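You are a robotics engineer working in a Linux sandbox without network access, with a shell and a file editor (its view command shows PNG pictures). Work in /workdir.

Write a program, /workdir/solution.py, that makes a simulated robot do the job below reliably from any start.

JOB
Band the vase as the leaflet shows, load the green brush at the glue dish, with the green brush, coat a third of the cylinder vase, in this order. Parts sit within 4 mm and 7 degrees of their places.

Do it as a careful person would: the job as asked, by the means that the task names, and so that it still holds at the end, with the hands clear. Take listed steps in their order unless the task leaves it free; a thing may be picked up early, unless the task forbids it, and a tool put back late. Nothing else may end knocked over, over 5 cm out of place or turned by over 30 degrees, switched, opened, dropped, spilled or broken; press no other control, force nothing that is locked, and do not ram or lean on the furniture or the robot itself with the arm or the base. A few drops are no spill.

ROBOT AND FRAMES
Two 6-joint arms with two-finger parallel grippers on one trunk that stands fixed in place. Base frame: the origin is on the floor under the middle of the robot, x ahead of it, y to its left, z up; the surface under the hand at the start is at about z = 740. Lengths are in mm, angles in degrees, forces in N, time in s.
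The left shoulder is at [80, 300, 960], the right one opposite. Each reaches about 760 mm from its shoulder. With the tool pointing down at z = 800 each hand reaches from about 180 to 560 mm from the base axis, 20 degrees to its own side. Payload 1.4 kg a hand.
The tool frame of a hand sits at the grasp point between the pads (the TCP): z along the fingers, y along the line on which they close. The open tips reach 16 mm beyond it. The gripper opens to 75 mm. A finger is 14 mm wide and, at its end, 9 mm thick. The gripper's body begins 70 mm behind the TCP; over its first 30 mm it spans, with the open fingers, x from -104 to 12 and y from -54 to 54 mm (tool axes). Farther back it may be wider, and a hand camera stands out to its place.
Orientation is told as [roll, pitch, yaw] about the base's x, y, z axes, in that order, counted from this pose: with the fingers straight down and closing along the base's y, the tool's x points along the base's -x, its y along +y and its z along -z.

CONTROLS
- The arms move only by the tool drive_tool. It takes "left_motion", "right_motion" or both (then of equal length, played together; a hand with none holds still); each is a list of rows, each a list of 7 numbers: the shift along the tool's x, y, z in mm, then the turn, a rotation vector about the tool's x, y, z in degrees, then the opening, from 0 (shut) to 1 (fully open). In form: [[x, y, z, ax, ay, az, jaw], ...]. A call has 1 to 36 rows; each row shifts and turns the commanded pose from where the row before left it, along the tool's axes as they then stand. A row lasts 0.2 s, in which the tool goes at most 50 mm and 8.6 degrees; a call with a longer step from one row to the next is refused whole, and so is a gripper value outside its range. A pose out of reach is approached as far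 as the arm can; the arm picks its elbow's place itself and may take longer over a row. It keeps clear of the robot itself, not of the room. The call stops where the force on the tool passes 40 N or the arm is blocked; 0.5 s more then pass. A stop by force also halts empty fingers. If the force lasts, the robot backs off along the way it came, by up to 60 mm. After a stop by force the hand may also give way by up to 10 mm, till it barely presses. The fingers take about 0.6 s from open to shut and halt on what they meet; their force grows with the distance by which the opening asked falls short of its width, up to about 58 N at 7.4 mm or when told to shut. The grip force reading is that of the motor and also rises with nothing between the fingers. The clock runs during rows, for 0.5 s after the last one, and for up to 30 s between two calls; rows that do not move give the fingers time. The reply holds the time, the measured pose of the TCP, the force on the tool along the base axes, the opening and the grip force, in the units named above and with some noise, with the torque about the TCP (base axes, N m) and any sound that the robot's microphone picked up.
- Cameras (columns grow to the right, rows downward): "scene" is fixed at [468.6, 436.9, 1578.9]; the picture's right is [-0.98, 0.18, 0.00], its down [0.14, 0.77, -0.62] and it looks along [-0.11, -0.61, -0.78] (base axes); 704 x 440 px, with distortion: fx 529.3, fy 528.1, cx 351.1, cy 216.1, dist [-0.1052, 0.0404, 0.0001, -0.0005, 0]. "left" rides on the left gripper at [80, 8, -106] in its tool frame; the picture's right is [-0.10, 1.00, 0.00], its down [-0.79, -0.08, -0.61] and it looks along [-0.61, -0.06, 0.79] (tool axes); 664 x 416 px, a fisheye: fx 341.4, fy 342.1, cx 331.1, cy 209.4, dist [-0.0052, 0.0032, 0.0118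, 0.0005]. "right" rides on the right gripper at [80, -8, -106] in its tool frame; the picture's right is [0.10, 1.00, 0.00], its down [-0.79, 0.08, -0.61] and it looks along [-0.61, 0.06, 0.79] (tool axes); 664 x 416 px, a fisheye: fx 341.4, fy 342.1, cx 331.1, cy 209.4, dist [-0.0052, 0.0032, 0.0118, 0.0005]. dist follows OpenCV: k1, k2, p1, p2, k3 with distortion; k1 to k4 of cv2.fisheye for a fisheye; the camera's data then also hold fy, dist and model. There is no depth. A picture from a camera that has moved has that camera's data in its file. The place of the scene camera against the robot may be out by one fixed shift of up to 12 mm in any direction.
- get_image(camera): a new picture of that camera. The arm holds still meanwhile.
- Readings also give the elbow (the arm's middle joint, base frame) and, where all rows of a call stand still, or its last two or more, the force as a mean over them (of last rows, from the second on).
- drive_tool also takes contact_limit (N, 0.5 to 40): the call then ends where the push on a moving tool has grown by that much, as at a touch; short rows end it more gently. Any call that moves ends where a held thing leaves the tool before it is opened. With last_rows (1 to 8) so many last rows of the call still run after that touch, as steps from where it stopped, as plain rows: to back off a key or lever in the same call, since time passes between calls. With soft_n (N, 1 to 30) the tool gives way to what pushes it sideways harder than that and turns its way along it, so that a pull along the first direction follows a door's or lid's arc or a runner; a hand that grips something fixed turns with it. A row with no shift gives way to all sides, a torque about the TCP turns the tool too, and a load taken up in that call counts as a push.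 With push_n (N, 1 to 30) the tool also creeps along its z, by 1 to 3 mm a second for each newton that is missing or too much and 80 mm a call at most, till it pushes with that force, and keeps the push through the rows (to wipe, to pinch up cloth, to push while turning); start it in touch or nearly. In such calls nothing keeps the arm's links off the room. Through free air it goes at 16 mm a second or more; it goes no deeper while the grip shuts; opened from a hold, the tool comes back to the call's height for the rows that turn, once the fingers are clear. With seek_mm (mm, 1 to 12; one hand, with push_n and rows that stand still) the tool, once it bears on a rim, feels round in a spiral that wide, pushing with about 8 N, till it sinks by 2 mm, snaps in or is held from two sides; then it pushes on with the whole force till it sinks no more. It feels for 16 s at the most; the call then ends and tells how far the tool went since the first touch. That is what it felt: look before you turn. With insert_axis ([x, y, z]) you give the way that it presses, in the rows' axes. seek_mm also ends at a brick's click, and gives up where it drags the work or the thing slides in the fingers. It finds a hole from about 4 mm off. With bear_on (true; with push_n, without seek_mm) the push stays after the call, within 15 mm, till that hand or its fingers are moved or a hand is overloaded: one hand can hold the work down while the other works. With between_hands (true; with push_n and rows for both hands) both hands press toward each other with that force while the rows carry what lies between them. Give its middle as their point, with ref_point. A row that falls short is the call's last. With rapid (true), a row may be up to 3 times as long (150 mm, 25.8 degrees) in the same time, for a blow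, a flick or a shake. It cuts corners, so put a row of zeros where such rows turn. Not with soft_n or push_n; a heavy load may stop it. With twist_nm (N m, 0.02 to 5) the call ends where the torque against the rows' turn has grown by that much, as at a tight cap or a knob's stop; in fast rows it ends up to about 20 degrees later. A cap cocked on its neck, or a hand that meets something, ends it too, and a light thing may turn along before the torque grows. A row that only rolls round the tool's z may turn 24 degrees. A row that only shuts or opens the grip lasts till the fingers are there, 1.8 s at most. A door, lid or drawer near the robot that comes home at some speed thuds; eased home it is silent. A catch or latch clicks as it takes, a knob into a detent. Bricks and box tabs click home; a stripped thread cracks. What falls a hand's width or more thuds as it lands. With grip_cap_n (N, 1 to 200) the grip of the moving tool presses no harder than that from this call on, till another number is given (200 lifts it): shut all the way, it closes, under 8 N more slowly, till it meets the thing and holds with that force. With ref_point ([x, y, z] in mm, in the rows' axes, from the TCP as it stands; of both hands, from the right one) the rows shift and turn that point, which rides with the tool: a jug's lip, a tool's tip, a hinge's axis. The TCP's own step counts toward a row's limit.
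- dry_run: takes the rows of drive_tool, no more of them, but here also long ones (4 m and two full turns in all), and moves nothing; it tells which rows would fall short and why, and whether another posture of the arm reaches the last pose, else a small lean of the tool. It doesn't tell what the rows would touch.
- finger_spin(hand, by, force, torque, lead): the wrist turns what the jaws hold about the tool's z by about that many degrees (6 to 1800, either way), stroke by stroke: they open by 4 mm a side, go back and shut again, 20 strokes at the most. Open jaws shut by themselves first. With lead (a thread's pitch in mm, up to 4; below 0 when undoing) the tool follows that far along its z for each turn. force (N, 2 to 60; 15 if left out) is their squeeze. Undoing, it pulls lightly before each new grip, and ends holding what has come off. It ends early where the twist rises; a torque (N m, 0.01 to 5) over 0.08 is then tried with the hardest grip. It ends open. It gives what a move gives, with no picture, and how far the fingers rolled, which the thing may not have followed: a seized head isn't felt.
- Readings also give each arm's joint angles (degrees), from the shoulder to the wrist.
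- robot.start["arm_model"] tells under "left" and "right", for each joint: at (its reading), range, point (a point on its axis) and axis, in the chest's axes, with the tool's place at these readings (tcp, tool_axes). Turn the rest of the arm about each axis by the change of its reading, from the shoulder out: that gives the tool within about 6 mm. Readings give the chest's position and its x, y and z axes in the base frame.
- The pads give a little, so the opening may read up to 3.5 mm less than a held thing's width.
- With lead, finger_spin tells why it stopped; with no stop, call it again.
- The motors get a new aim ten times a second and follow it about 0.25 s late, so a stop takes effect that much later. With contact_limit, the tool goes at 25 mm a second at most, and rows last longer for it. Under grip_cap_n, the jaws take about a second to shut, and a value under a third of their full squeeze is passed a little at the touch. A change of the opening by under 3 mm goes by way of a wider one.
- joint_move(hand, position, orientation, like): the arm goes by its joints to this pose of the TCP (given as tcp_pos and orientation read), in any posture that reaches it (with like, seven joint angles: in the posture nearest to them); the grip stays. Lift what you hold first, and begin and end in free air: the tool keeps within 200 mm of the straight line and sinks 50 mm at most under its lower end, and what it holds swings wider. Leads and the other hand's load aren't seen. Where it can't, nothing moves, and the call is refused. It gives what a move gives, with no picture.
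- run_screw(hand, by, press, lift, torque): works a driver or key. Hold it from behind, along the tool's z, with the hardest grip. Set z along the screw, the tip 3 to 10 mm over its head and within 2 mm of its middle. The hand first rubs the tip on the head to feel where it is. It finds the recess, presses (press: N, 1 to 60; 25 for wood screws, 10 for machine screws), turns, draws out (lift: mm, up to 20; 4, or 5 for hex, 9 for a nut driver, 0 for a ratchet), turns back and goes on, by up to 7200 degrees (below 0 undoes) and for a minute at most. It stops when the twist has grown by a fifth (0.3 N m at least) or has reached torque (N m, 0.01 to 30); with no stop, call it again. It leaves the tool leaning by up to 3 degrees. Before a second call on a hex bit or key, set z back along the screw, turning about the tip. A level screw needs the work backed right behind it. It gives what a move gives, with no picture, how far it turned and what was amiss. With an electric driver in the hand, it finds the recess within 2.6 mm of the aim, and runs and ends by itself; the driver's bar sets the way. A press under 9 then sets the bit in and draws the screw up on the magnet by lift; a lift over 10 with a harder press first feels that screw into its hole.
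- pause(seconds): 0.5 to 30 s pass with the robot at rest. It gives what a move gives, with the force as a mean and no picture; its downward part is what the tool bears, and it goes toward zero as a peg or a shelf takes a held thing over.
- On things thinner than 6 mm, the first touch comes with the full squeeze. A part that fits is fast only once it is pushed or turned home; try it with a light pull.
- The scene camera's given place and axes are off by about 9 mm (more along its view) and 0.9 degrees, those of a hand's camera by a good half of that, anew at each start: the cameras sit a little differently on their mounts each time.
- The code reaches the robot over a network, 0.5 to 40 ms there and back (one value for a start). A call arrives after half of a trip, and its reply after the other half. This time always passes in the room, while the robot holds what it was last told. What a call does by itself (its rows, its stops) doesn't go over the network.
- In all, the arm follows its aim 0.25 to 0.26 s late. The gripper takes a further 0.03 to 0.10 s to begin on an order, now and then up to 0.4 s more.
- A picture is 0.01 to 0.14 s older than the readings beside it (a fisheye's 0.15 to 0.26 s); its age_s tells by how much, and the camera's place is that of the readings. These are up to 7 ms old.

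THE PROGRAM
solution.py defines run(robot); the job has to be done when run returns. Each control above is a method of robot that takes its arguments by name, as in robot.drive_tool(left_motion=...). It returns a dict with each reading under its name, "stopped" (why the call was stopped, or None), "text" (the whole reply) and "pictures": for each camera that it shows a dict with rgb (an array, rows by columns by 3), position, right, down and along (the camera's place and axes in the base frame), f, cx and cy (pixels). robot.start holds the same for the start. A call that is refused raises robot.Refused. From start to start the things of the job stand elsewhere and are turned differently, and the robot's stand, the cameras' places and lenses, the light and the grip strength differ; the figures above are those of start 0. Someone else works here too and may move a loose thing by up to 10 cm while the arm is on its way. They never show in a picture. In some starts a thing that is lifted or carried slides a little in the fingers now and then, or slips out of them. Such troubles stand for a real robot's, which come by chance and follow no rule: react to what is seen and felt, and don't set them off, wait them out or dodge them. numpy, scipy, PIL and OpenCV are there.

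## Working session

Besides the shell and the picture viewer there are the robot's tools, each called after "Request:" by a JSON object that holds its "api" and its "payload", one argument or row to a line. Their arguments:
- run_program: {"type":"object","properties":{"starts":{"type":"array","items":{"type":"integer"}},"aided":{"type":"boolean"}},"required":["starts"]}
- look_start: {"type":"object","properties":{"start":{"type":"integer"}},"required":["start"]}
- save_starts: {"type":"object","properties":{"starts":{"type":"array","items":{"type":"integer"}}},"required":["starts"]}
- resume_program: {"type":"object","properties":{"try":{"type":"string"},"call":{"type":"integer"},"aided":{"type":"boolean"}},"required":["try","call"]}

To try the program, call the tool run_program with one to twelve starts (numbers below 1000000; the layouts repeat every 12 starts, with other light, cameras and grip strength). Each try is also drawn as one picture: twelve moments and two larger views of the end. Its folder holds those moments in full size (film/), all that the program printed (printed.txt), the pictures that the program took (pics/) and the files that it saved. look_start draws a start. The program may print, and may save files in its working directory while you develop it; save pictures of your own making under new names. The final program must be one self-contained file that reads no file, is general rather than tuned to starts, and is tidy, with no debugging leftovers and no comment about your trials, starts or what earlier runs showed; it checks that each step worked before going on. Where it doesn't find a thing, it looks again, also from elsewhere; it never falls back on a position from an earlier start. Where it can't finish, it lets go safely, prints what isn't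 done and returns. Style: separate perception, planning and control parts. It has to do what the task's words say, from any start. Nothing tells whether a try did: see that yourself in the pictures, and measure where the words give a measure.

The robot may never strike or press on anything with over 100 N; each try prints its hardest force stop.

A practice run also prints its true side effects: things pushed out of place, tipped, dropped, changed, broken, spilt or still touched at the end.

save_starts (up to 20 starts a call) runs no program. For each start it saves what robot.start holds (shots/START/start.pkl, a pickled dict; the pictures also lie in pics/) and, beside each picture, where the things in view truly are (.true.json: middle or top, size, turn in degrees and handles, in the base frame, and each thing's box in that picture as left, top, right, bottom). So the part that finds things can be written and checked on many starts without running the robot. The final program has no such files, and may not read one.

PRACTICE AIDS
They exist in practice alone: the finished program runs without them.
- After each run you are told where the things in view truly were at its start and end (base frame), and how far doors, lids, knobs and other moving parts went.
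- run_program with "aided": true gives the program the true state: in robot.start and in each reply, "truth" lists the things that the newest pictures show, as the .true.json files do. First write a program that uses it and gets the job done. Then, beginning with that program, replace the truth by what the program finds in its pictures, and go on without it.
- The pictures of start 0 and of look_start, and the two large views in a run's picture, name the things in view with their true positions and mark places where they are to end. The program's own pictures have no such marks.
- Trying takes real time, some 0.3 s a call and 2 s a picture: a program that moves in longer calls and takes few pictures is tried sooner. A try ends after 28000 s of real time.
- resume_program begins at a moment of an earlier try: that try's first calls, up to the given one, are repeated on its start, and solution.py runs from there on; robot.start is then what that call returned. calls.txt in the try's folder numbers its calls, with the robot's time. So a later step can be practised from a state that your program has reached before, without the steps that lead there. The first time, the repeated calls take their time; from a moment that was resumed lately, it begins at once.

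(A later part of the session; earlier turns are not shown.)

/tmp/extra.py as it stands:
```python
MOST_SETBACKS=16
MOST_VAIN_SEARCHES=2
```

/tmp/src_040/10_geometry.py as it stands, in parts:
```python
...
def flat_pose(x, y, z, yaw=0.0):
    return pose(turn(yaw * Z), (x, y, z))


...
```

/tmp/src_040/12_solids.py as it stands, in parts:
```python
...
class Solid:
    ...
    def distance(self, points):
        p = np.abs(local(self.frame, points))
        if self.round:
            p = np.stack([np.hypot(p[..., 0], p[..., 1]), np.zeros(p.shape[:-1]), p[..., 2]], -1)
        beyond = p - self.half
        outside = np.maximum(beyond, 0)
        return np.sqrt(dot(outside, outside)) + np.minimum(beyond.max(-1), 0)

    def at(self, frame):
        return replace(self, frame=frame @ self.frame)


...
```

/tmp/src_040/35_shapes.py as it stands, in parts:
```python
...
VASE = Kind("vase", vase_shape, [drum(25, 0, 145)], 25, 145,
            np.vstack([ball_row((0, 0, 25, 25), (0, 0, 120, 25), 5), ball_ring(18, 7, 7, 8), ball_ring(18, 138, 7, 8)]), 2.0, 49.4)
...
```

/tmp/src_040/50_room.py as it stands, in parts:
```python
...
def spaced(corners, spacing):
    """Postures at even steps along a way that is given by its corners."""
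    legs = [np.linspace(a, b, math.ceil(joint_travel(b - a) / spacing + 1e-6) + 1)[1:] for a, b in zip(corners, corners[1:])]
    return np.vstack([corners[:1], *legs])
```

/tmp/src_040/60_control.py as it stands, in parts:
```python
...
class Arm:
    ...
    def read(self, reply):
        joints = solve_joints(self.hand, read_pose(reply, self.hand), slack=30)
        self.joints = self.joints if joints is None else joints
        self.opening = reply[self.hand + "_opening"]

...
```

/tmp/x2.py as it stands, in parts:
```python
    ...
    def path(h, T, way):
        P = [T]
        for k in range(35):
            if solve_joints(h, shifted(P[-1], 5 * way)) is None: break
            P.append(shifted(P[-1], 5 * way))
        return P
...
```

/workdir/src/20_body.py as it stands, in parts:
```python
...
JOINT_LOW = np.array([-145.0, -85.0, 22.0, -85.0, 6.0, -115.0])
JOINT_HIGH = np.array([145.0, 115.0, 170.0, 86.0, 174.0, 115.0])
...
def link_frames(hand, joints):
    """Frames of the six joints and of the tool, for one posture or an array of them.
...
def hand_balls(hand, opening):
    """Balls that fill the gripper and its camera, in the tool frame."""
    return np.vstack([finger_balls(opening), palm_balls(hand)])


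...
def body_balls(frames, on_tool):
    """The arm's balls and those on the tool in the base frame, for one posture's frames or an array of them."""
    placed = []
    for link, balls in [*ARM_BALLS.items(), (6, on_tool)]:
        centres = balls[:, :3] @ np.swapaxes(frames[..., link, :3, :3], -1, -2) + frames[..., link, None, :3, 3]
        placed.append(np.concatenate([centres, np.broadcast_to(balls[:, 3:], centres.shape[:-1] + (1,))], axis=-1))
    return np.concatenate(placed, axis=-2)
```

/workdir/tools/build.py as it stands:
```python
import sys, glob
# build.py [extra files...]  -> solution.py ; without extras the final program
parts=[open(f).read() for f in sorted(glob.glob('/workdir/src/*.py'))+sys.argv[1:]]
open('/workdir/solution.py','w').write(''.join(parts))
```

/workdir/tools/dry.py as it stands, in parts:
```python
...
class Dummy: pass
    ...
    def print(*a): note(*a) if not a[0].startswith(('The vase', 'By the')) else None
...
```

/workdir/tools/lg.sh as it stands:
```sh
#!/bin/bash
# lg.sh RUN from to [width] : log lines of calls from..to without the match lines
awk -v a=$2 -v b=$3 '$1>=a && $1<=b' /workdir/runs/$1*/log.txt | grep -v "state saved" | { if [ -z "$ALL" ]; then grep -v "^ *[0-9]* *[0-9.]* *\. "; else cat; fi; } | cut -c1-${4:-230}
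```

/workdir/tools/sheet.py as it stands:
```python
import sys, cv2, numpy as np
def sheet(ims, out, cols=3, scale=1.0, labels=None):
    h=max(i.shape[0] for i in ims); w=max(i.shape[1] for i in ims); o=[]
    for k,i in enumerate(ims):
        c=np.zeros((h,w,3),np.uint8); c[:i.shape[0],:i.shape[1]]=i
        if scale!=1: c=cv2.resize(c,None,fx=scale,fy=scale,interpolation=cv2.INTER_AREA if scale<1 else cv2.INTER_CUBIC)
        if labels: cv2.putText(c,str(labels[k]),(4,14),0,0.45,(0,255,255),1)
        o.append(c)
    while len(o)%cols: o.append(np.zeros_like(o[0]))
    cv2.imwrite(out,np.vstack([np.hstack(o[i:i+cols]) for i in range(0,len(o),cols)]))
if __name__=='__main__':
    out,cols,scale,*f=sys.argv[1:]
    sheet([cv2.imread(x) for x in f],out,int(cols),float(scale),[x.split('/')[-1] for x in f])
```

View /workdir/viz/a.png

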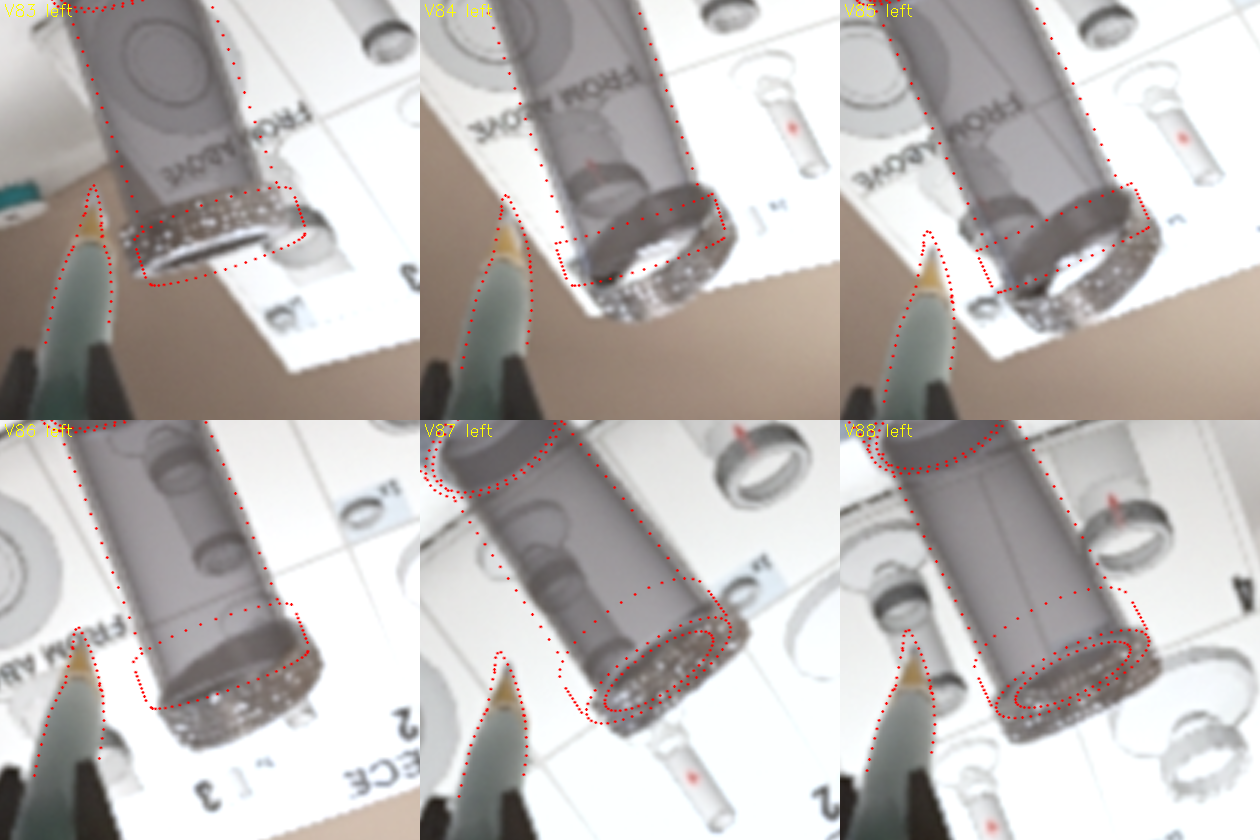

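```bash
cd /workdir; export OMP_NUM_THREADS=1; cat > /tmp/t1.py <<'E'
exec(open('/workdir/tools/dev.py').read())
import json
M={}
for l in open('/workdir/runs/041_start119/moves.jsonl'):
    d=json.loads(l); M[d['n']]=d
for n in (245,246,247,248,249,732,734):
    if n in M:
        d=M[n]; a=link_frames(d['hand'],np.array(d['start']))[6]; b=link_frames(d['hand'],np.array(d['got']))[6]
        print(n,d['hand'],np.round(d['start']),np.round(d['got']),a[:3,3].round(),b[:3,3].round())
print(JOINT_LOW,JOINT_HIGH)
# clearance on the move 734
d=M[734]; path=spaced(np.array([d['start'],d['goal']]),1.5)
vase=flat_pose(502.7,16.6,798.2,0)
for q in path[::3]:
    balls=body_balls(link_frames('right',q),hand_balls('right',75))
    g=np.min([s.at(vase).distance(balls[:,:3]) for s in VASE.solids],axis=0)-balls[:,3]; k=g.argmin()
    print(g.min().round(1),k,balls[k].round())
E
python /tmp/t1.py; cat runs/041_start116/printed.txt
```

```text
245 left [  2.  19.  97.  51. 147. 105.] [  1.  26. 106.  36. 147. 105.] [473. 194. 964.] [472. 193. 885.]
248 left [  2.  26. 106.  36. 147. 105.] [  2.  19.  86.  64. 147. 106.] [472. 194. 885.] [ 471.  195. 1013.]
249 left [  2.  19.  86.  64. 147. 105.] [ 13.   9. 119.  42. 156.  92.] [ 471.  195. 1013.] [406. 242. 939.]
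732 right [ -5.  -2. 107.  75.  88.  -2.] [ 27.  53.  41.  67.  83. -11.] [ 282. -316.  981.] [518. -58. 918.]
734 right [ 26.  53.  41.  67.  83. -11.] [41. 23. 98. 78. 82. 17.] [519. -59. 918.] [ 220. -111.  915.]
[-145.  -85.   22.  -85.    6. -115.] [145. 115. 170.  86. 174. 115.]
0.6 18 [511. -12. 926.   4.]
-1.1 18 [493. -10. 924.   4.]
8.2 18 [475.  -8. 922.   4.]
22.5 27 [461.  -1. 971.  12.]
31.9 27 [444.  -0. 969.  12.]
37.8 31 [450.  14. 985.  13.]
41.4 53 [471. -11. 998.  16.]
42.8 53 [456. -13. 993.  16.]
48.8 53 [439. -16. 989.  16.]
58.5 52 [435. -42. 981.  16.]
71.2 52 [418. -46. 977.  16.]
86.1 52 [401. -51. 973.  16.]
98.2 12 [ 403.  -29. 1050.   38.]
104.4 12 [ 387.  -31. 1045.   38.]
112.4 12 [ 372.  -35. 1039.   38.]
122.1 12 [ 356.  -39. 1034.   38.]
Setback in 'stand the pedestal within reach': the left arm stopped: stopped in row 11 (left hand): the held thing left the tool; the commanded pose is now the measured one.
Setback in 'take the brush': the brush had to be laid down to be taken in another way.
Setback in 'take the brush': the brush has swung round in the fingers.
Setback in 'take the brush': the brush has swung round in the fingers.
Setback in 'take the brush': the brush has shifted in the fingers.
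Setback in 'take the brush': the brush had to be laid down to be taken in another way.
Setback in 'take the brush': the brush has swung round in the fingers.
Setback in 'take the brush': the fingers have not closed on the brush.
Setback in 'take the brush': the right arm stopped: stopped in row 11 (right hand): the held thing left the tool; the commanded pose is now the measured one.
Setback in 'take the brush': no hand can take the brush.
Setback in 'take the brush': no hand can take the brush.
Setback in 'take the brush': no hand can take the brush.
Setback in 'take the brush': no hand can take the brush.
Setback in 'take the brush': no hand can take the brush.
Setback in 'take the brush': no hand can take the brush.
Setback in 'take the brush': no hand can take the brush.
Not done: take the brush; see how the brush sits in the fingers; load the brush; coat a third of the vase; check the banded vase.
By the glue that has left the bristles, about 0% of the vase is coated.
sim time 693.5 calls 333 pics 104 cpu 166
```

View /workdir/runs/041_start116/film.png

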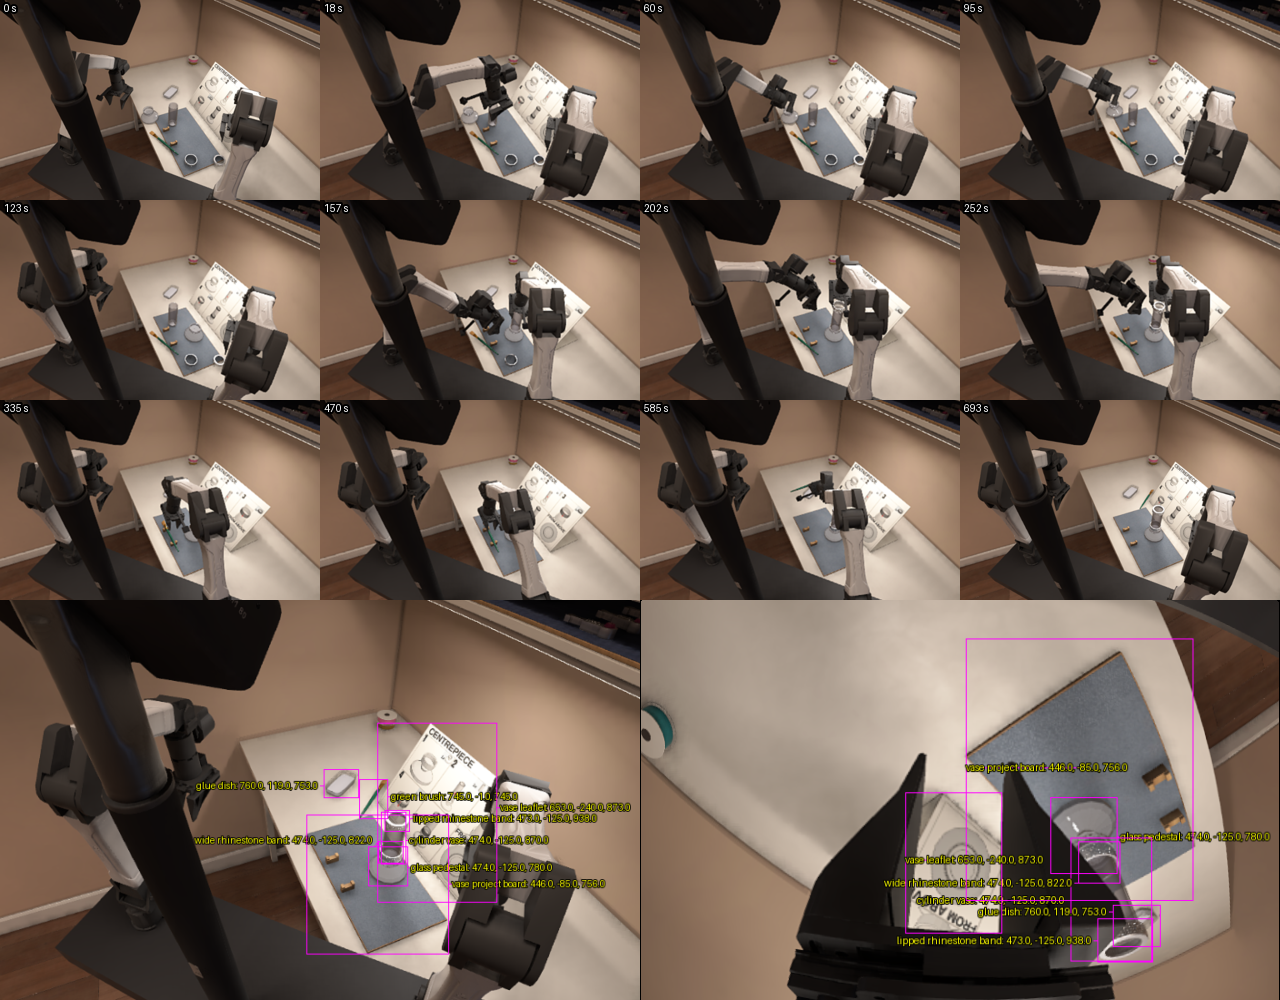

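```bash
cd /workdir; export OMP_NUM_THREADS=1; ALL=1 tools/lg.sh 041_start119 731 735 700; cat tools/dev.py | head -n 21; grep -n "state" tools/debug*.py | head; ls tools
```

```text
 731 1606.7  look scene V222
 731 1606.7   search = (M(<631.0,193.6,739.9 t13.3 y-1> s0.22 n985) M(<860.0,-378.4,739.8 t9.5 y-0> s0.19 n956) M(<350.9,-0.2,751.7 t5.2 y-0> s0.16 n982) M(<676.4,151.3,741.2 t12.0 y1> s0.15 n903)) cpu8.5
 731 1606.7    . (V211 V217) lipped band M(<503.2,16.7,940.6 t0.7 y-0> s0.38 n98)
 731 1606.7    . (V211 V217) lipped band M(<503.2,16.7,940.7 t0.8 y-0> s0.37 n99)
 731 1606.7    . (V211 V217) lipped band M(<504.9,15.6,929.7 t1.5 y-0> s0.31 n134)
 731 1606.7   check_seat (V211 V217) lipped band 0.42 = False None
 731 1606.7  find (V211 V212 V213 V214 V215 V216 V217 V218) (lipped band) = None {leaflet:<598.8,-121.4,740.0 t0.0 y-137> glue dish:<653.9,171.6,738.4 t0.8 y41> pedestal:<502.6,16.5,748.2 t0.2 y-0> vase:<502.7,16.6,798.2 t0.2 y-0> wide band:<502.8,16.7,812.2 t0.2 y-0> brush:<344.3,-34.5,754.9 t1.6 y-46>} cpu8.8
 733 1620.3  look right V223
 734 1624.0  SOUND (heard: thud, thud, thud)
 735 1624.0  look right V224
import glob, pickle, json, sys, time, os
for f in sorted(glob.glob('/workdir/src/*.py')): exec(compile(open(f).read(), f, 'exec'))
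sys.path.insert(0, '/workdir/tools')
from sheet import sheet
np.set_printoptions(precision=2, suppress=True, linewidth=200)
def load_start(i): return pickle.load(open(f'/workdir/shots/{i}/start.pkl', 'rb'))
def start_truth(i):
    th = {}
    for c in ['scene', 'left', 'right']:
        for k in range(i % 12, 32, 12):
            for t in json.load(open(f'/workdir/shots/{k}/pics/000_{c}.true.json'))['things']: th[t['name']] = t
    return th
def canvas(view, s=2, gamma=0.8, mask=False):
    im = (255 * np.clip(view.rgb / 1.15, 0, 1) ** gamma).astype(np.uint8)[..., ::-1].copy()
    if mask: im[view.free * view.open_to < 9000] = (im[view.free * view.open_to < 9000] * [1, 0.6, 1]).astype(np.uint8)
    return cv2.resize(im, None, fx=s, fy=s, interpolation=cv2.INTER_CUBIC)
def dots(im, px, s=2, col=(0, 0, 255), r=1):
    for u in px:
        if abs(u).max() < 3000: cv2.circle(im, tuple(np.round(((u + 0.5) * s - 0.5) * 8).astype(int)), int(r * 8), col, -1, cv2.LINE_AA, 3)
def draw(im, view, shape, frame, s=2, col=(0, 0, 255), r=1):
    P = carry(frame, shape(local(frame, view.eye)).points); dots(im, view.project(P)[view.sees(P)], s, col, r)
build.py
crop.py
dev.py
dips.py
dry.py
dry_moved.py
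edit.py
fake.py
grid.py
grips.py
lg.sh
mk.sh
pen.py
plot.py
roll.py
sheet.py
show.py
smoke.py
t_close.py
t_hand.py
t_new.py
t_palm.py
t_pass.py
t_seat.py
t_side.pygrep: tools/debug*.py: No such file or directory
```

```bash
cd /workdir; cat src/12_solids.py src/20_body.py src/40_calibration.py
```

```text
@dataclass
class Solid:
    """A box, or a cylinder about z with the radius half[0], centred on its frame."""
    frame: np.ndarray
    half: np.ndarray
    round: bool = False
    opaque: bool = True

    def distance(self, points):
        p = np.abs(local(self.frame, points))
        if self.round:
            p = np.stack([np.hypot(p[..., 0], p[..., 1]), np.zeros(p.shape[:-1]), p[..., 2]], -1)
        beyond = p - self.half
        outside = np.maximum(beyond, 0)
        return np.sqrt(dot(outside, outside)) + np.minimum(beyond.max(-1), 0)

    def at(self, frame):
        return replace(self, frame=frame @ self.frame)


def block(low, high):
    return Solid(pose(position=np.add(low, high) / 2), np.subtract(high, low) / 2)


def drum(radius, bottom, top):
    return Solid(pose(position=(bottom + top) / 2 * Z), np.array([radius, radius, (top - bottom) / 2]), True)



# ======================================================================================
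# The robot's body
# ======================================================================================

HANDS = ("left", "right")
SIDE = {"left": 1, "right": -1}
OTHER = {"left": "right", "right": "left"}
FULL_OPENING = 75.0
FINGERS_DOWN = np.diag([-1.0, 1.0, -1.0])

UPPER_ARM, FOREARM, WRIST_LINK = 264.0, np.array([-60.0, 0.0, 245.0]), 73.8
WRIST_TO_TCP = np.array([44.2, 0.0, 166.5])
JOINT_AXES = np.array([Z, Y, Y, Y, X, Z])
JOINT_SKEWS = np.cross(np.eye(3), JOINT_AXES[:, None])
JOINT_ZERO = np.array([0, 0, 0, 0, 90.0, 0])
JOINT_LOW = np.array([-145.0, -85.0, 22.0, -85.0, 6.0, -115.0])
JOINT_HIGH = np.array([145.0, 115.0, 170.0, 86.0, 174.0, 115.0])
LINK_MASSES = np.array([0.0, 1.0, 0.9, 0.45, 0.35, 0.55])
LINK_CENTRES = np.array([(0, 0, 0, 1), (0, 0, 132, 1), (-50, 0, 130, 1), (20, 0, 50, 1), (0, 0, 30, 1), (0, 0, 70, 1)], float)


def tool_rotation(yaw, tilt=0.0, lean=0.0):
    """Fingers down with the camera behind them as seen along `yaw`, then tilted that way and leant to its left."""
    return turn(yaw * Z) @ turn(-tilt * Y) @ turn(lean * X) @ FINGERS_DOWN


def read_pose(reply, hand):
    rotation = Rotation.from_euler("xyz", reply[hand + "_orientation"], degrees=True).as_matrix()
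    return pose(rotation @ FINGERS_DOWN, reply[hand + "_tcp_pos"])


def link_frames(hand, joints):
    """Frames of the six joints and of the tool, for one posture or an array of them.

    Both arms count their angles as the right one does."""
    angles = (np.asarray(joints) - JOINT_ZERO)[..., None, None] * RAD
    frames = np.zeros(angles.shape[:-3] + (7, 4, 4)) + np.eye(4)
    frames[..., :6, :3, :3] += np.sin(angles) * JOINT_SKEWS + (1 - np.cos(angles)) * (JOINT_SKEWS @ JOINT_SKEWS)
    frames[..., :3, 3] = [(60, 300 * SIDE[hand], 960), 20 * X, UPPER_ARM * Z, FOREARM, WRIST_LINK * Z, 0 * Z, WRIST_TO_TCP]
    for link in range(1, 7):
        frames[..., link, :, :] = frames[..., link - 1, :, :] @ frames[..., link, :, :]
    return frames


def tool_pose(hand, joints):
    return link_frames(hand, joints)[..., 6, :, :]


def solve_joints(hand, tool, slack=0.0):
    """Joint angles that give a tool pose, or None where it is out of reach."""
    wrist = carry(tool, -WRIST_TO_TCP) - (60, 300 * SIDE[hand], 960)
    swing = heading(wrist)
    rotation = turn(-swing * Z) @ tool[:3, :3]
    pitch = math.atan2(rotation[0, 2], rotation[2, 2]) % (2 * math.pi)
    out = math.hypot(wrist[0], wrist[1]) - 20 - WRIST_LINK * math.sin(pitch)
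    up = wrist[2] - WRIST_LINK * math.cos(pitch)
    fore = math.hypot(FOREARM[0], FOREARM[2])
    cosine = (out ** 2 + up ** 2 - UPPER_ARM ** 2 - fore ** 2) / (2 * UPPER_ARM * fore)
    if abs(cosine) > 1:
        return None
    bend = math.acos(cosine)
    shoulder = math.atan2(out, up) - math.atan2(fore * math.sin(bend), UPPER_ARM + fore * cosine)
    elbow = bend + math.atan2(-FOREARM[0], FOREARM[2])
    sideways = math.asin(min(max(-rotation[1, 2], -1), 1))
    roll = math.atan2(rotation[1, 0], rotation[1, 1])
    joints = np.r_[swing, np.degrees([shoulder, elbow, pitch - shoulder - elbow, sideways, roll])] + JOINT_ZERO
    return joints if np.all(joints >= JOINT_LOW - slack) and np.all(joints <= JOINT_HIGH + slack) else None


def joint_margins(joints):
    return np.minimum(joints - JOINT_LOW, JOINT_HIGH - joints)


def joint_jacobian(frames, point):
    """Step of a frame at `point` on the tool per degree of each joint."""
    axes = np.einsum("jab,jb->ja", frames[:6, :3, :3], JOINT_AXES)
    return np.r_[np.cross(axes, point - frames[:6, :3, 3]).T * RAD, axes.T]


def gravity_torques(frames):
    """The arm's own weight on each joint, in N m."""
    axes = np.einsum("...jab,jb->...ja", frames[..., :6, :3, :3], JOINT_AXES)
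    centres = np.einsum("...jab,jb->...ja", frames[..., :6, :3, :], LINK_CENTRES)
    moments = np.cumsum((centres * LINK_MASSES[:, None])[..., ::-1, :], axis=-2)[..., ::-1, :]
    levers = moments - frames[..., :6, :3, 3] * np.cumsum(LINK_MASSES[::-1])[::-1, None]
    return -9.81e-3 * (axes[..., 0] * levers[..., 1] - axes[..., 1] * levers[..., 0])


def nominal_mount(hand):
    """The hand camera's pose in the tool frame."""
    side = SIDE[hand]
    axes = [[-0.0974 * side, 0.9952, 0], [-0.7871, -0.0769 * side, -0.612], [-0.6091, -0.0597 * side, 0.7908]]
    left, _, right = np.linalg.svd(np.transpose(axes))
    return pose(left @ right, (79.5, 7.75 * side, -107.1))


def box_points(xs, ys, zs):
    return np.array(list(itertools.product(xs, ys, zs)), float)


def gripper_hulls(hand, opening):
    """Convex pieces that cover the gripper as its own camera sees it, in the tool frame."""
    tip = [(7.5, 0, 15.5), (7.5, 2.2, 14.5), (-4, 0, 15.5), (-16.4, 0, 1.6)]
    waist = [(7.5, 1.5, -12.7), (7.5, 6.8, -12.7), (-25.5, 0.3, -12.7)]
    root = [(7.5, 22.5, -50.5), (7.5, 26, -68), (7.5, 4.5, -68), (-62, 1.5, -68), (-62, 26, -68)]
    hulls = [(np.array(piece) + opening / 2 * Y) * [1, side, 1] for piece in (tip + waist, waist + root) for side in (-1, 1)]
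    bar = box_points((0, 7.5), SIDE[hand] * (opening / 2 + np.linspace(-36, 26, 6)), (-64, -76))
    return hulls + [bar, box_points((-100, 1), np.linspace(-50, 50, 7), (-70.5, -100))]


def ball_row(a, b, count):
    """Balls (x, y, z, radius) evenly from one to another."""
    return np.linspace(a, b, count)


FINGER_CORNERS = np.vstack([box_points((-7, 7.5), (0, 9), [15.5]), box_points([-28], (0, 9), [6])])
FINGER_BALLS = np.vstack([ball_row((3, 4.5, 11, 4.5), (-3, 4.5, 11, 4.5), 2), ball_row((3, 4.5, 2, 4.5), (-24, 4.5, 2, 4.5), 4),
                          ball_row((3, 5, -12, 5), (-24, 5, -12, 5), 3), ball_row((0, 7, -28, 8), (-28, 7, -28, 8), 3),
                          ball_row((-4, 12, -46, 12), (-42, 12, -46, 12), 3), ball_row((-5, 14, -62, 13), (-70, 14, -62, 13), 4)])
PLATE_BALLS = np.c_[box_points((-90, -61, -32, -3), (-39, -13, 13, 39), [-82]), np.full(16, 16.0)]
HOUSING_BALLS = ball_row((-44, 0, -112, 34), (-44, 0, -166, 34), 3)
ARM_BALLS = {1: ball_row((0, 0, 80, 50), (0, 0, 264, 55), 5),
             2: ball_row((-55, 0, 30, 45), (-60, 0, 245, 40), 6),
             3: np.array([(-35, 0, 35, 36), (-58, 0, 74, 38)], float)}


def finger_balls(opening):
    finger = FINGER_BALLS + [0, opening / 2, 0, 0]
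    return np.vstack([finger, finger * [1, -1, 1, 1]])


def palm_balls(hand):
    camera = np.vstack([ball_row((5, 0, -126, 10), (62, 6 * SIDE[hand], -114, 10), 4), (85, 8 * SIDE[hand], -112, 20)])
    return np.vstack([PLATE_BALLS, HOUSING_BALLS, camera])


def hand_balls(hand, opening):
    """Balls that fill the gripper and its camera, in the tool frame."""
    return np.vstack([finger_balls(opening), palm_balls(hand)])


def carry_balls(frame, balls):
    return np.c_[carry(frame, balls[:, :3]), balls[:, 3]]


def backed_off(tool, distance):
    return tool @ pose(position=-distance * Z)


def body_balls(frames, on_tool):
    """The arm's balls and those on the tool in the base frame, for one posture's frames or an array of them."""
    placed = []
    for link, balls in [*ARM_BALLS.items(), (6, on_tool)]:
        centres = balls[:, :3] @ np.swapaxes(frames[..., link, :3, :3], -1, -2) + frames[..., link, None, :3, 3]
        placed.append(np.concatenate([centres, np.broadcast_to(balls[:, 3:], centres.shape[:-1] + (1,))], axis=-1))
    return np.concatenate(placed, axis=-2)

# ======================================================================================
# Perception: where the hands and cameras truly are
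# ======================================================================================

BACKLASH = np.array([0.135, 0.04, 0.0, 0.07, 0.095, 0.2])
JOINT_FLEX = np.array([0.0, 0.0, -0.05, 0.5, 0.9, 0.0])
ARM_SPREAD = np.array([1.0, 1.0, 1.0, 2.0, 2.0, 2.8,        # the joints' zeros
                       0.0, 0.1, 0.15, 0.3, 0.3, 0.0,       # their flex, per N m
                       1.0, 1.0, 1.0, 0.35, 0.35, 0.35,     # the camera on its mount
                       5.0, 4.0, 3.0, 0.4, 0.6, 0.1]) + 1e-3  # the arm on the trunk
SCENE_SPREAD = np.array([9.0, 9.0, 10.0, 0.6, 0.6, 0.6])
POSTURE_SPREAD = np.array([0.6, 0.6, 0.6, 0.12, 0.12, 0.12])


@dataclass
class Posture:
    """An arm as its motors read, and on which side of its backlash (-1 to 1) each joint rests."""
    hand: str
    joints: np.ndarray
    side: np.ndarray = field(default_factory=lambda: np.zeros(6))
    opening: float = FULL_OPENING


class Calibration:
    """A Kalman filter over the arms' hidden errors, the scene camera's, and the board's place."""
    PART = {"left": slice(0, 24), "right": slice(24, 48), "scene": slice(48, 54), "board": slice(54, 57)}

    def __init__(self):
        self.state = np.zeros(57)
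        self.covariance = np.diag(np.r_[ARM_SPREAD, ARM_SPREAD, SCENE_SPREAD, 10, 10, 2.5] ** 2)
        self.mount = {hand: nominal_mount(hand) for hand in HANDS}
        self.mount_support = dict.fromkeys(HANDS, 0.0)
        self.board_settled = False

    @property
    def board(self):
        x, y, yaw = self.state[self.PART["board"]]
        return flat_pose(x, y, BOARD_Z, yaw)

    def frames(self, hand, joints, side=0.0):
        """The true frames of an arm's links and tool, for one posture or an array of them."""
        zeros, flex, mount, trunk = self.state[self.PART[hand]].reshape(4, 6)
        torques = gravity_torques(link_frames(hand, joints))
        frames = link_frames(hand, joints + zeros + (JOINT_FLEX + flex) * torques - BACKLASH * side)
        foot = pose(position=(60, 300 * SIDE[hand], 960))
        frames[..., 6, :, :] = frames[..., 6, :, :] @ nudged(self.mount[hand], mount) @ inverse(self.mount[hand])
        return nudged(foot, trunk) @ inverse(foot) @ frames

    def tool(self, posture):
        return self.frames(posture.hand, posture.joints, posture.side)[6]

    def joints_for(self, hand, tool, side=np.zeros(6), slack=0.0):
        """The motor angles that truly put the tool at a pose, or None."""
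        read = tool
        for _ in range(3):
            joints = solve_joints(hand, read, slack + 8)
            if joints is None:
                return None
            read = tool_pose(hand, joints) @ inverse(self.tool(Posture(hand, joints, side))) @ tool
        return solve_joints(hand, read, slack)

    def camera(self, view):
        """A camera's expected pose, and its step per unit of each number of the state."""
        posture, slopes = view.posture, np.zeros((6, len(self.state)))
        if posture is None:
            slopes[:, self.PART["scene"]] = np.eye(6)
            return nudged(view.given, self.state[self.PART["scene"]]), slopes
        camera = self.tool(posture) @ self.mount[posture.hand]
        frames = link_frames(posture.hand, posture.joints)
        joints = joint_jacobian(frames, camera[:3, 3])
        slopes[:, self.PART[posture.hand]] = np.c_[joints, joints * gravity_torques(frames), np.kron(np.eye(2), frames[-1][:3, :3]),
                                                   transport(frames[0][:3, 3], camera[:3, 3])]
        return camera, slopes

    def find_mount(self, view, posture):
        """Learn where the camera sits on the hand from how it sees the fingers."""
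        view.pose = nominal_mount(posture.hand)
        covariance = spread_about(pose(position=view.eye), (4.5, 3.5, 5.0, 0.3, 0.05, 0.3), pose())
        match = align([view], finger_shape(posture.hand, posture.opening), pose(), covariance, 900)
        if match.support > self.mount_support[posture.hand]:
            self.mount[posture.hand] = inverse(match.pose) @ view.pose
            self.mount_support[posture.hand] = match.support

    def learn(self, view):
        """Match the board in a view, update the state from it and set the view's true pose."""
        view.pose, slopes = self.camera(view)
        board = self.board
        about = transport(view.eye, board[:3, 3])
        seeming = -about @ slopes
        seeming[[0, 1, 5], np.arange(54, 57)] = 1
        own = np.diag(POSTURE_SPREAD ** 2) * (view.posture is not None)
        expected = seeming @ self.covariance @ seeming.T + about @ own @ about.T
        loose = np.trace(expected[:3, :3]) > 40
        match = align([view], board_shape, board, expected * 1.5, 1500 if loose else 100)
        if match.support < 0.5 or match.seen < (70 if loose else 30):
            return False
        step = difference(match.pose, board)
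        gain = np.linalg.solve(np.eye(6) + match.information @ expected / PIXEL_SPREAD ** 2, match.information / PIXEL_SPREAD ** 2)
        pull = np.linalg.solve(expected * 1.5 + 1e-6 * np.eye(6), step)
        pull = pull + gain @ (step - expected @ pull)
        if pull @ expected @ pull > 40:
            return False
        self.state = self.state + self.covariance @ seeming.T @ pull
        self.covariance = self.covariance - self.covariance @ seeming.T @ gain @ seeming @ self.covariance
        view.pose = nudged(self.camera(view)[0], -own @ about.T @ pull)
        return True

    def revise(self, view):
        """Set a view's pose by the board without learning from it. Tells whether the board was matched."""
        before = self.state, self.covariance
        matched = self.learn(view)
        self.state, self.covariance = before
        return matched

    def expect_board(self, views):
        """Forget the board's place, and take it roughly from some views."""
        part, board = self.PART["board"], find_board(views)
        self.state[part] = *board[:2, 3], heading(board[:3, 0])
        self.covariance[part] = self.covariance[:, part] = 0
        self.covariance[part, part] = np.diag(np.square([25.0, 25.0, 3.5]))

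    def settle_board(self, views):
        """Find the board's place from several views. It then counts as known, and all else is measured against it."""
        self.expect_board(views)
        before, outcomes = (self.state, self.covariance), []
        for first in range(len(views)):
            self.state, self.covariance = before
            outcomes.append((sum(self.learn(view) for view in views[first:] + views[:first]), self.state, self.covariance))
            if outcomes[-1][0] >= len(views) - 1:
                break
        _, self.state, covariance = max(outcomes, key=lambda outcome: outcome[0])
        across = covariance[:, self.PART["board"]]
        self.covariance = covariance - across @ np.linalg.solve(across[self.PART["board"]] + 1e-3 * np.eye(3), across.T)
        self.board_settled = True
```

```bash
cd /workdir; export OMP_NUM_THREADS=1; grep -n "state_" -B8 -A8 tools/build.py | head -n 80; sed -n 30,70p tools/dev.py; cat tools/t_pass.py | head -n 30
```

```text
def mask_hand(view, hand, mount, opening):
    tool = view.pose @ inverse(mount)
    for hull in gripper_hulls(hand, opening): view.hide(carry(tool, hull))
def fit_params(make, p, groups, sig, rounds=4, width=(2, 1.2, 0.8, 0.7, 0.7, 0.7, 0.7, 0.7)):
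    """make(p)->shape; groups: list of [views, pose, spread]; joint fit of shape parameters."""
    p = np.array(p, float); p0 = p.copy(); n = len(p); sig = np.broadcast_to(sig, n)
    for it in range(rounds):
        H = np.diag(1 / sig ** 2.); bb = (p0 - p) / sig ** 2; sup = []; poses = []
        for views, guess, spread in groups:
            cov = np.diag(np.square(spread)) if np.ndim(spread) == 1 else spread
            m = align(views, make(p), guess, cov, 100); sup.append(m.support); poses.append(m.pose); A = []; y = []
            for v in views:
                eye = local(m.pose, v.eye); out = make(p)(eye); pts, px, nr = out.in_view(v, m.pose); vis = v.sees(pts)
                if vis.sum() < 3: continue
                J, pl, su = edges_near(v, out, m.pose, np.zeros((6, 6))); vote = su * np.exp(-.5 * (pl / width[it]) ** 2); j = vote.argmax(1); w = np.sqrt(vote.max(1)); r = pl[np.arange(len(j)), j]
                try: Jp = np.stack([((v.project(carry(m.pose, make(p + 1e-4 * e)(eye).points)) - px) * nr).sum(1)[vis] / 1e-4 for e in np.eye(n)], 1)
                except ValueError: continue
                A.append(np.c_[Jp, J] * w[:, None]); y.append(r * w)
            if not A: continue
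            A = np.vstack(A); y = np.concatenate(y); N = A.T @ A / .6 ** 2; b = A.T @ y / .6 ** 2; P = np.linalg.inv(cov + 1e-6 * np.eye(6)); N[n:, n:] += P; b[n:] -= P @ difference(m.pose, guess)
            K = N[:n, n:] @ np.linalg.inv(N[n:, n:]); H += N[:n, :n] - K @ N[n:, :n]; bb += b[:n] - K @ b[n:]
        p = p + np.linalg.solve(H, bb); print(it, 'support', np.percentile(sup, [0, 10, 50, 90]), p)
    return p, poses

NAMES = dict(pedestal='pedestal', vase='cylinder vase', wide='wide', lipped='lipped', brush='green brush', dish='dish', leaflet='leaflet', board='project board')
def pick_truth(truths, n):
    return next((t for k, t in truths.items() if NAMES[n] in k), None)
def load_pic(path):
    p = json.load(open(path[:-4] + '.json')); p['rgb'] = cv2.imread(path)[..., ::-1]; return p
def load_run(folder, only=None):
    """views of a rig run, with poses, masks and the truth restated in the run's own gauge"""
    shots, log, cal = pickle.load(open(folder + '/shots.pkl', 'rb')); C = Calibration(); vars(C).update(cal)
    files = sorted(f for f in glob.glob(folder + '/pics/*.png') if not os.path.basename(f).startswith('000_'))[-len(shots):]
    truths = {}; out = []
    for s in shots[::-1]:
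        for t in s['truth'] or []: truths[t['name']] = t
    for s, f in zip(shots, files):
        for t in s['truth'] or []: truths[t['name']] = t
        if only and not only(s): continue
        v = View(load_pic(f)); v.pose = s['pose']; v.shot = s; v.label = s['label']; v.cam = s['cam']; v.file = f; v.truths = dict(truths); v.cal = C; v.posture = None if s['cam'] == 'scene' else Posture(**s['postures'][s['cam']])
        for h in HANDS:
exec(open('/workdir/tools/show.py').read().split("if __name__")[0])
import re
def swing_of(a, b): return wrap(heading(b[[0, 2], 0]) - heading(a[[0, 2], 0]))
for folder in sorted(sum((glob.glob(f'/workdir/runs/{r}*') for r in sys.argv[1:]), [])):
    ns = [(int(m.group(1)), m.group(2)) for m in re.finditer(r'confirm \(V(\d+)\) brush arr\(6, 6\) = (\w+)', open(folder + '/log.txt').read())]
    if not ns: continue
    print(os.path.basename(folder))
    for v, (n, ok) in zip(views_of(os.path.basename(folder), [n for n, _ in ns]), ns):
        giver = OTHER[v.cam]; H = v.shot['held'][giver][1]; tool = v.shot['tools'][giver]; spread = PASSING_SPREAD[giver]
        angles = list(range(-45, 46, 9))
        ms = [align_thing([v], BRUSH, {**v.places, BRUSH: g}, spread_about(tool, spread, g)) for g in (tool @ pose(turn(a * Y)) @ H for a in angles)]
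        b = max(ms, key=lambda m: m.evidence); z = ms[5]
        t = pick_truth(v.truths, 'brush'); B = pick_truth(v.truths, 'board'); dy = heading(v.cal.board[:3, 0]) - B['yaw']
        ye = lambda P: wrap(heading(P[:3, 0]) - dy - t['yaw'])
        print(f"  V{n} giver {giver[0]} {ok:5} zero s{z.support:.2f} e{z.evidence:.0f} n{z.seen} sw{swing_of(H, inverse(tool) @ z.pose):.0f} yawerr {ye(z.pose):.0f} | best s{b.support:.2f} e{b.evidence:.0f} n{b.seen} sw{swing_of(H, inverse(tool) @ b.pose):.0f} yawerr {ye(b.pose):.0f} shift {(inverse(tool) @ b.pose)[:3, 3] - H[:3, 3]} |", ' '.join(f'{m.evidence:.0f}' for m in ms), flush=True)
```

```bash
cd /workdir; export OMP_NUM_THREADS=1; cat tools/build.py tools/mk.sh; ls exp; grep -n "state_" -B12 -A8 exp/* | head -n 80
```

```text
import sys, glob
# build.py [extra files...]  -> solution.py ; without extras the final program
parts=[open(f).read() for f in sorted(glob.glob('/workdir/src/*.py'))+sys.argv[1:]]
open('/workdir/solution.py','w').write(''.join(parts))
#!/bin/bash
# mk.sh 'python lines to append'  -> debug solution.py
cd /workdir; printf '%s\n' "$@" > /tmp/extra.py; python tools/build.py exp/debug.py /tmp/extra.py && python -m pyflakes solution.py 2>/dev/null | head; python -c "compile(open('/workdir/solution.py').read(), 's', 'exec')"
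a1.py
a2.py
a3.py
a4.py
a5.py
a6.py
b1.py
b2.py
b3.py
base.py
c1.py
d1.py
d2.py
d3.py
d4.py
debug.py
e1.py
e10.py
e11.py
e12.py
e13.py
e14.py
e2.py
e3.py
e4.py
e5.py
e6.py
e7.py
e8.py
e9.py
f1.py
f2.py
g1.py
h1.py
p0.py
p1.py
p2.py
p3.py
paint.py
poses.pkl
rec.pkl
rig.py
s1.py
scene0.pkl
scene1.pkl
scene10.pkl
scene11.pkl
scene2.pkl
scene3.pkl
scene4.pkl
scene5.pkl
scene6.pkl
scene7.pkl
scene8.pkl
scene9.pkl
t1.py
vis.py
x1.py
x2.py
exp/debug.py-94-    g['bristle_tint'] = tint
exp/debug.py-95-    _follow = Arm.follow
exp/debug.py-96-    def follow(self, path, speed=210.0, free=True):
exp/debug.py-97-        b, x = self.bias, self.extra_friction; turning = self.timed(path, speed)[1][-1]; _follow(self, path, speed, free)
exp/debug.py-98-        print(json.dumps(dict(n=R.count, hand=self.hand, speed=speed, free=free, held=self.held and self.held.name, **{k: np.round(v, 3).tolist() for k, v in dict(start=path[0], goal=path[-1], got=self.joints, side=self.side, turning=turning, bias=b, extra=x, command=self.command).items()})), file=MOVES, flush=True)
exp/debug.py-99-    Arm.follow = follow
exp/debug.py-100-    _align_thing = align_thing
exp/debug.py-101-    def at(views, kind, *a, **k):
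exp/debug.py-102-        m = _align_thing(views, kind, *a, **k); log('.', views, kind, m); return m
exp/debug.py-103-    g['align_thing'] = at
exp/debug.py-104-    _steps = Job.steps
exp/debug.py-105-    def steps(self):
exp/debug.py:106:        save(self); dump(self, f'state_{R.count}.pkl'); log('== state saved')
exp/debug.py-107-        if STOP_AFTER and STOP_AFTER(self): raise RuntimeError('stop')
exp/debug.py-108-        yield from _steps(self)
exp/debug.py-109-    Job.steps = steps
exp/debug.py-110-def save(job): pickle.dump((SHOTS, [], job.calibration.__dict__), open('shots.pkl', 'wb'))
exp/debug.py-111-def load_job(path):
exp/debug.py-112-    class U(pickle.Unpickler):
exp/debug.py-113-        def persistent_load(s, p): return R if p == 'robot' else globals()[p[1:]] if p[0] == 'C' else next(k for k in KINDS if k.name == p[1:])
exp/debug.py-114-    return U(open(path, 'rb')).load()
--
exp/e10.py-51-    for k in list(np.linspace(0, 1, n + 1)) + [1]: c = a.command.copy(); c[1] = start + d * k; cmds.append(c)
exp/e10.py-52-    c = c.copy(); c[1] -= np.sign(d) * .7 * a.friction(a.joints)[1]; a.play(cmds + [c] * 3); a.side[1] = np.sign(d); print('lower', dz, difference(g.tool(h), T), a.force)
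exp/e10.py-53-def ring(g, h, name, H, depth):
exp/e10.py-54-    F, _ = g.thing('vase'); mouth = F[:3, 3] + 72.5 * Z; u = unit((mouth - [60, 300 * SIDE[h], 0]) * [1, 1, 0])
exp/e10.py-55-    g.slide(h, carried(g, h, H, mouth + 9 * Z), 40); g.look(h, 'hover ' + name); g.look('left', 'hover ' + name); g.save('hover ' + name)
exp/e10.py-56-    servo(g, h, name, mouth); g.look('left', 'aligned ' + name); t = tell(g, name)
exp/e10.py-57-    lower(g, h, mouth[2] - 9 - t['centre'][2] + t['size'][2] / 2); g.look(h, 'in ' + name); g.look('left', 'in ' + name); t = tell(g, name); tell(g, 'vase')
exp/e10.py-58-    assert t['centre'][2] - t['size'][2] / 2 < mouth[2] - 4, 'not in'
exp/e10.py-59-    g.slide(h, shifted(g.tool(h), -(depth - 9) * Z), 30, learn=False); g.look(h, 'home ' + name); tell(g, name); tell(g, 'vase')
exp/e10.py-60-    g.arms[h].grip(75); g.held[h] = np.zeros((0, 4)); g.look(h, 'released ' + name); tell(g, name); tell(g, 'vase')
exp/e10.py-61-    g.slide(h, shifted(g.tool(h) @ pose(position=-65 * Z), -25 * u), 80); g.look(h, 'left ' + name); g.look('left', 'left ' + name); tell(g, name); tell(g, 'vase'); g.save('done ' + name)
exp/e10.py-62-def run(robot):
exp/e10.py:63:    g = Rig.load(robot, '/workdir/runs/015_start9/state_51.pkl'); h = 'right'
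exp/e10.py-64-    try:
exp/e10.py-65-        t = tell(g, 'wide'); T = g.tool(h); u = unit((T[:3, 3] - [60, -300, 0]) * [1, 1, 0]); H = inverse(T) @ pose(turn(np.cross(Z, u) * 8.5), t['centre']) @ pose(position=-10 * Z)
exp/e10.py-66-        g.survey('left'); F, _ = g.thing('vase'); watch(g, 'left', F[:3, 3] + 72 * Z, -55)
exp/e10.py-67-        ring(g, h, 'wide', H, 75)
exp/e10.py-68-        H = pick(g, h, 'lipped', 19, 30, -30); F, _ = g.thing('vase'); g.go(h, carried(g, h, H, F[:3, 3] + 100 * Z), ['lipped'])
exp/e10.py-69-        ring(g, h, 'lipped', H, 15)
exp/e10.py-70-        g.look('scene')
exp/e10.py-71-    finally:
--
exp/e11.py-1-def run(robot):
exp/e11.py:2:    g = Rig.load(robot, '/workdir/runs/016_start9/state_105.pkl'); h = 'left'
exp/e11.py-3-    try:
exp/e11.py-4-        g.park('left'); r = 'right'
exp/e11.py-5-        F, _ = g.thing('brush'); yaw = heading(F[:3, 0]); g.arms[r].grip(35)
exp/e11.py-6-        G = pose(tool_rotation(yaw + 180, 20), carry(F, (10, 0, 3)))
exp/e11.py-7-        sp = g.space(r, ['brush']); print('gap', sp.clearance(sp.joints_for(G)))
exp/e11.py-8-        g.go(r, shifted(G, 45 * Z), ['brush']); g.look(r, 'above brush'); g.slide(r, G, 40); g.arms[r].grip(0, 200); print('opening', g.arms[r].opening)
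exp/e11.py-9-        g.look(r, 'gripped'); F, _ = g.thing('brush'); Hr = g.keep['Hr'] = inverse(g.tool(r)) @ F
exp/e11.py-10-        g.slide(r, shifted(g.tool(r), 40 * Z), 50); g.held[r] = brush_balls(Hr)
--
exp/e12.py-1-def fix(g):
exp/e12.py-2-    t = g.robot.truth['green brush']; F = g.tool('left') @ g.keep['B']; e = np.array(t['centre']) - F[:3, 3]
exp/e12.py-3-    if length(e) < 12: g.keep['B'] = inverse(g.tool('left')) @ shifted(F, e)
exp/e12.py-4-def run(robot):
exp/e12.py:5:    g = Rig.load(robot, '/workdir/runs/017_start9/state_145.pkl'); h = 'left'
exp/e12.py-6-    try:
exp/e12.py-7-        fix(g); V, _ = g.thing('vase'); c = V[:3, 3] * [1, 1, 0]; yaw = heading(c - [60, 300, 0]); u = direction(yaw); w = direction(yaw + 90)
exp/e12.py-8-        D, _ = g.thing('dish'); tip = D[:3, 3] * [1, 1, 0] + 744 * Z; sp = g.space(h, ['brush', 'dish'])
exp/e12.py-9-        opts = [(r, y) for r in (90, -90) for y in (-40, -30, -50) if sp.joints_for(at(g, tip, y, 42, r)) is not None]; print(opts); r, y = opts[0]
exp/e12.py-10-        g.go(h, at(g, tip + 45 * Z, y, 42, r), ['brush']); g.look(h, 'above dish'); fix(g)
exp/e12.py-11-        g.slide(h, at(g, tip + 12 * Z, y, 42, r), 30); g.look(h, 'near'); tellb(g); fix(g)
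exp/e12.py-12-        a = D[:3, 1]; stroke(g, [at(g, tip + d * a, y, 42, r) for d in (0, 10, -10, 10, 0)], 15); g.look(h, 'stirred'); tellb(g)
exp/e12.py-13-        g.slide(h, at(g, tip + 50 * Z, y, 42, r), 50)
--
exp/e13.py-1-def fix(g):
exp/e13.py-2-    t = g.robot.truth['green brush']; F = g.tool('left') @ g.keep['B']; e = np.array(t['centre']) - F[:3, 3]
exp/e13.py-3-    if length(e) < 12: g.keep['B'] = inverse(g.tool('left')) @ shifted(F, e)
exp/e13.py-4-def run(robot):
exp/e13.py:5:    g = Rig.load(robot, '/workdir/runs/018_start9/state_190.pkl'); h = 'left'
exp/e13.py-6-    try:
exp/e13.py-7-        fix(g); V, _ = g.thing('vase'); c = V[:3, 3] * [1, 1, 0]; yaw = heading(c - [60, 300, 0]); u = direction(yaw); w = direction(yaw + 90); sp = g.space(h, ['brush'])
exp/e13.py-8-        home = lambda: at(g, c - 75 * u + 880 * Z, yaw, 25)
exp/e13.py-9-        def check(label):
exp/e13.py-10-            g.look('right', label); tellb(g, label)
exp/e13.py-11-        def back(label):
```

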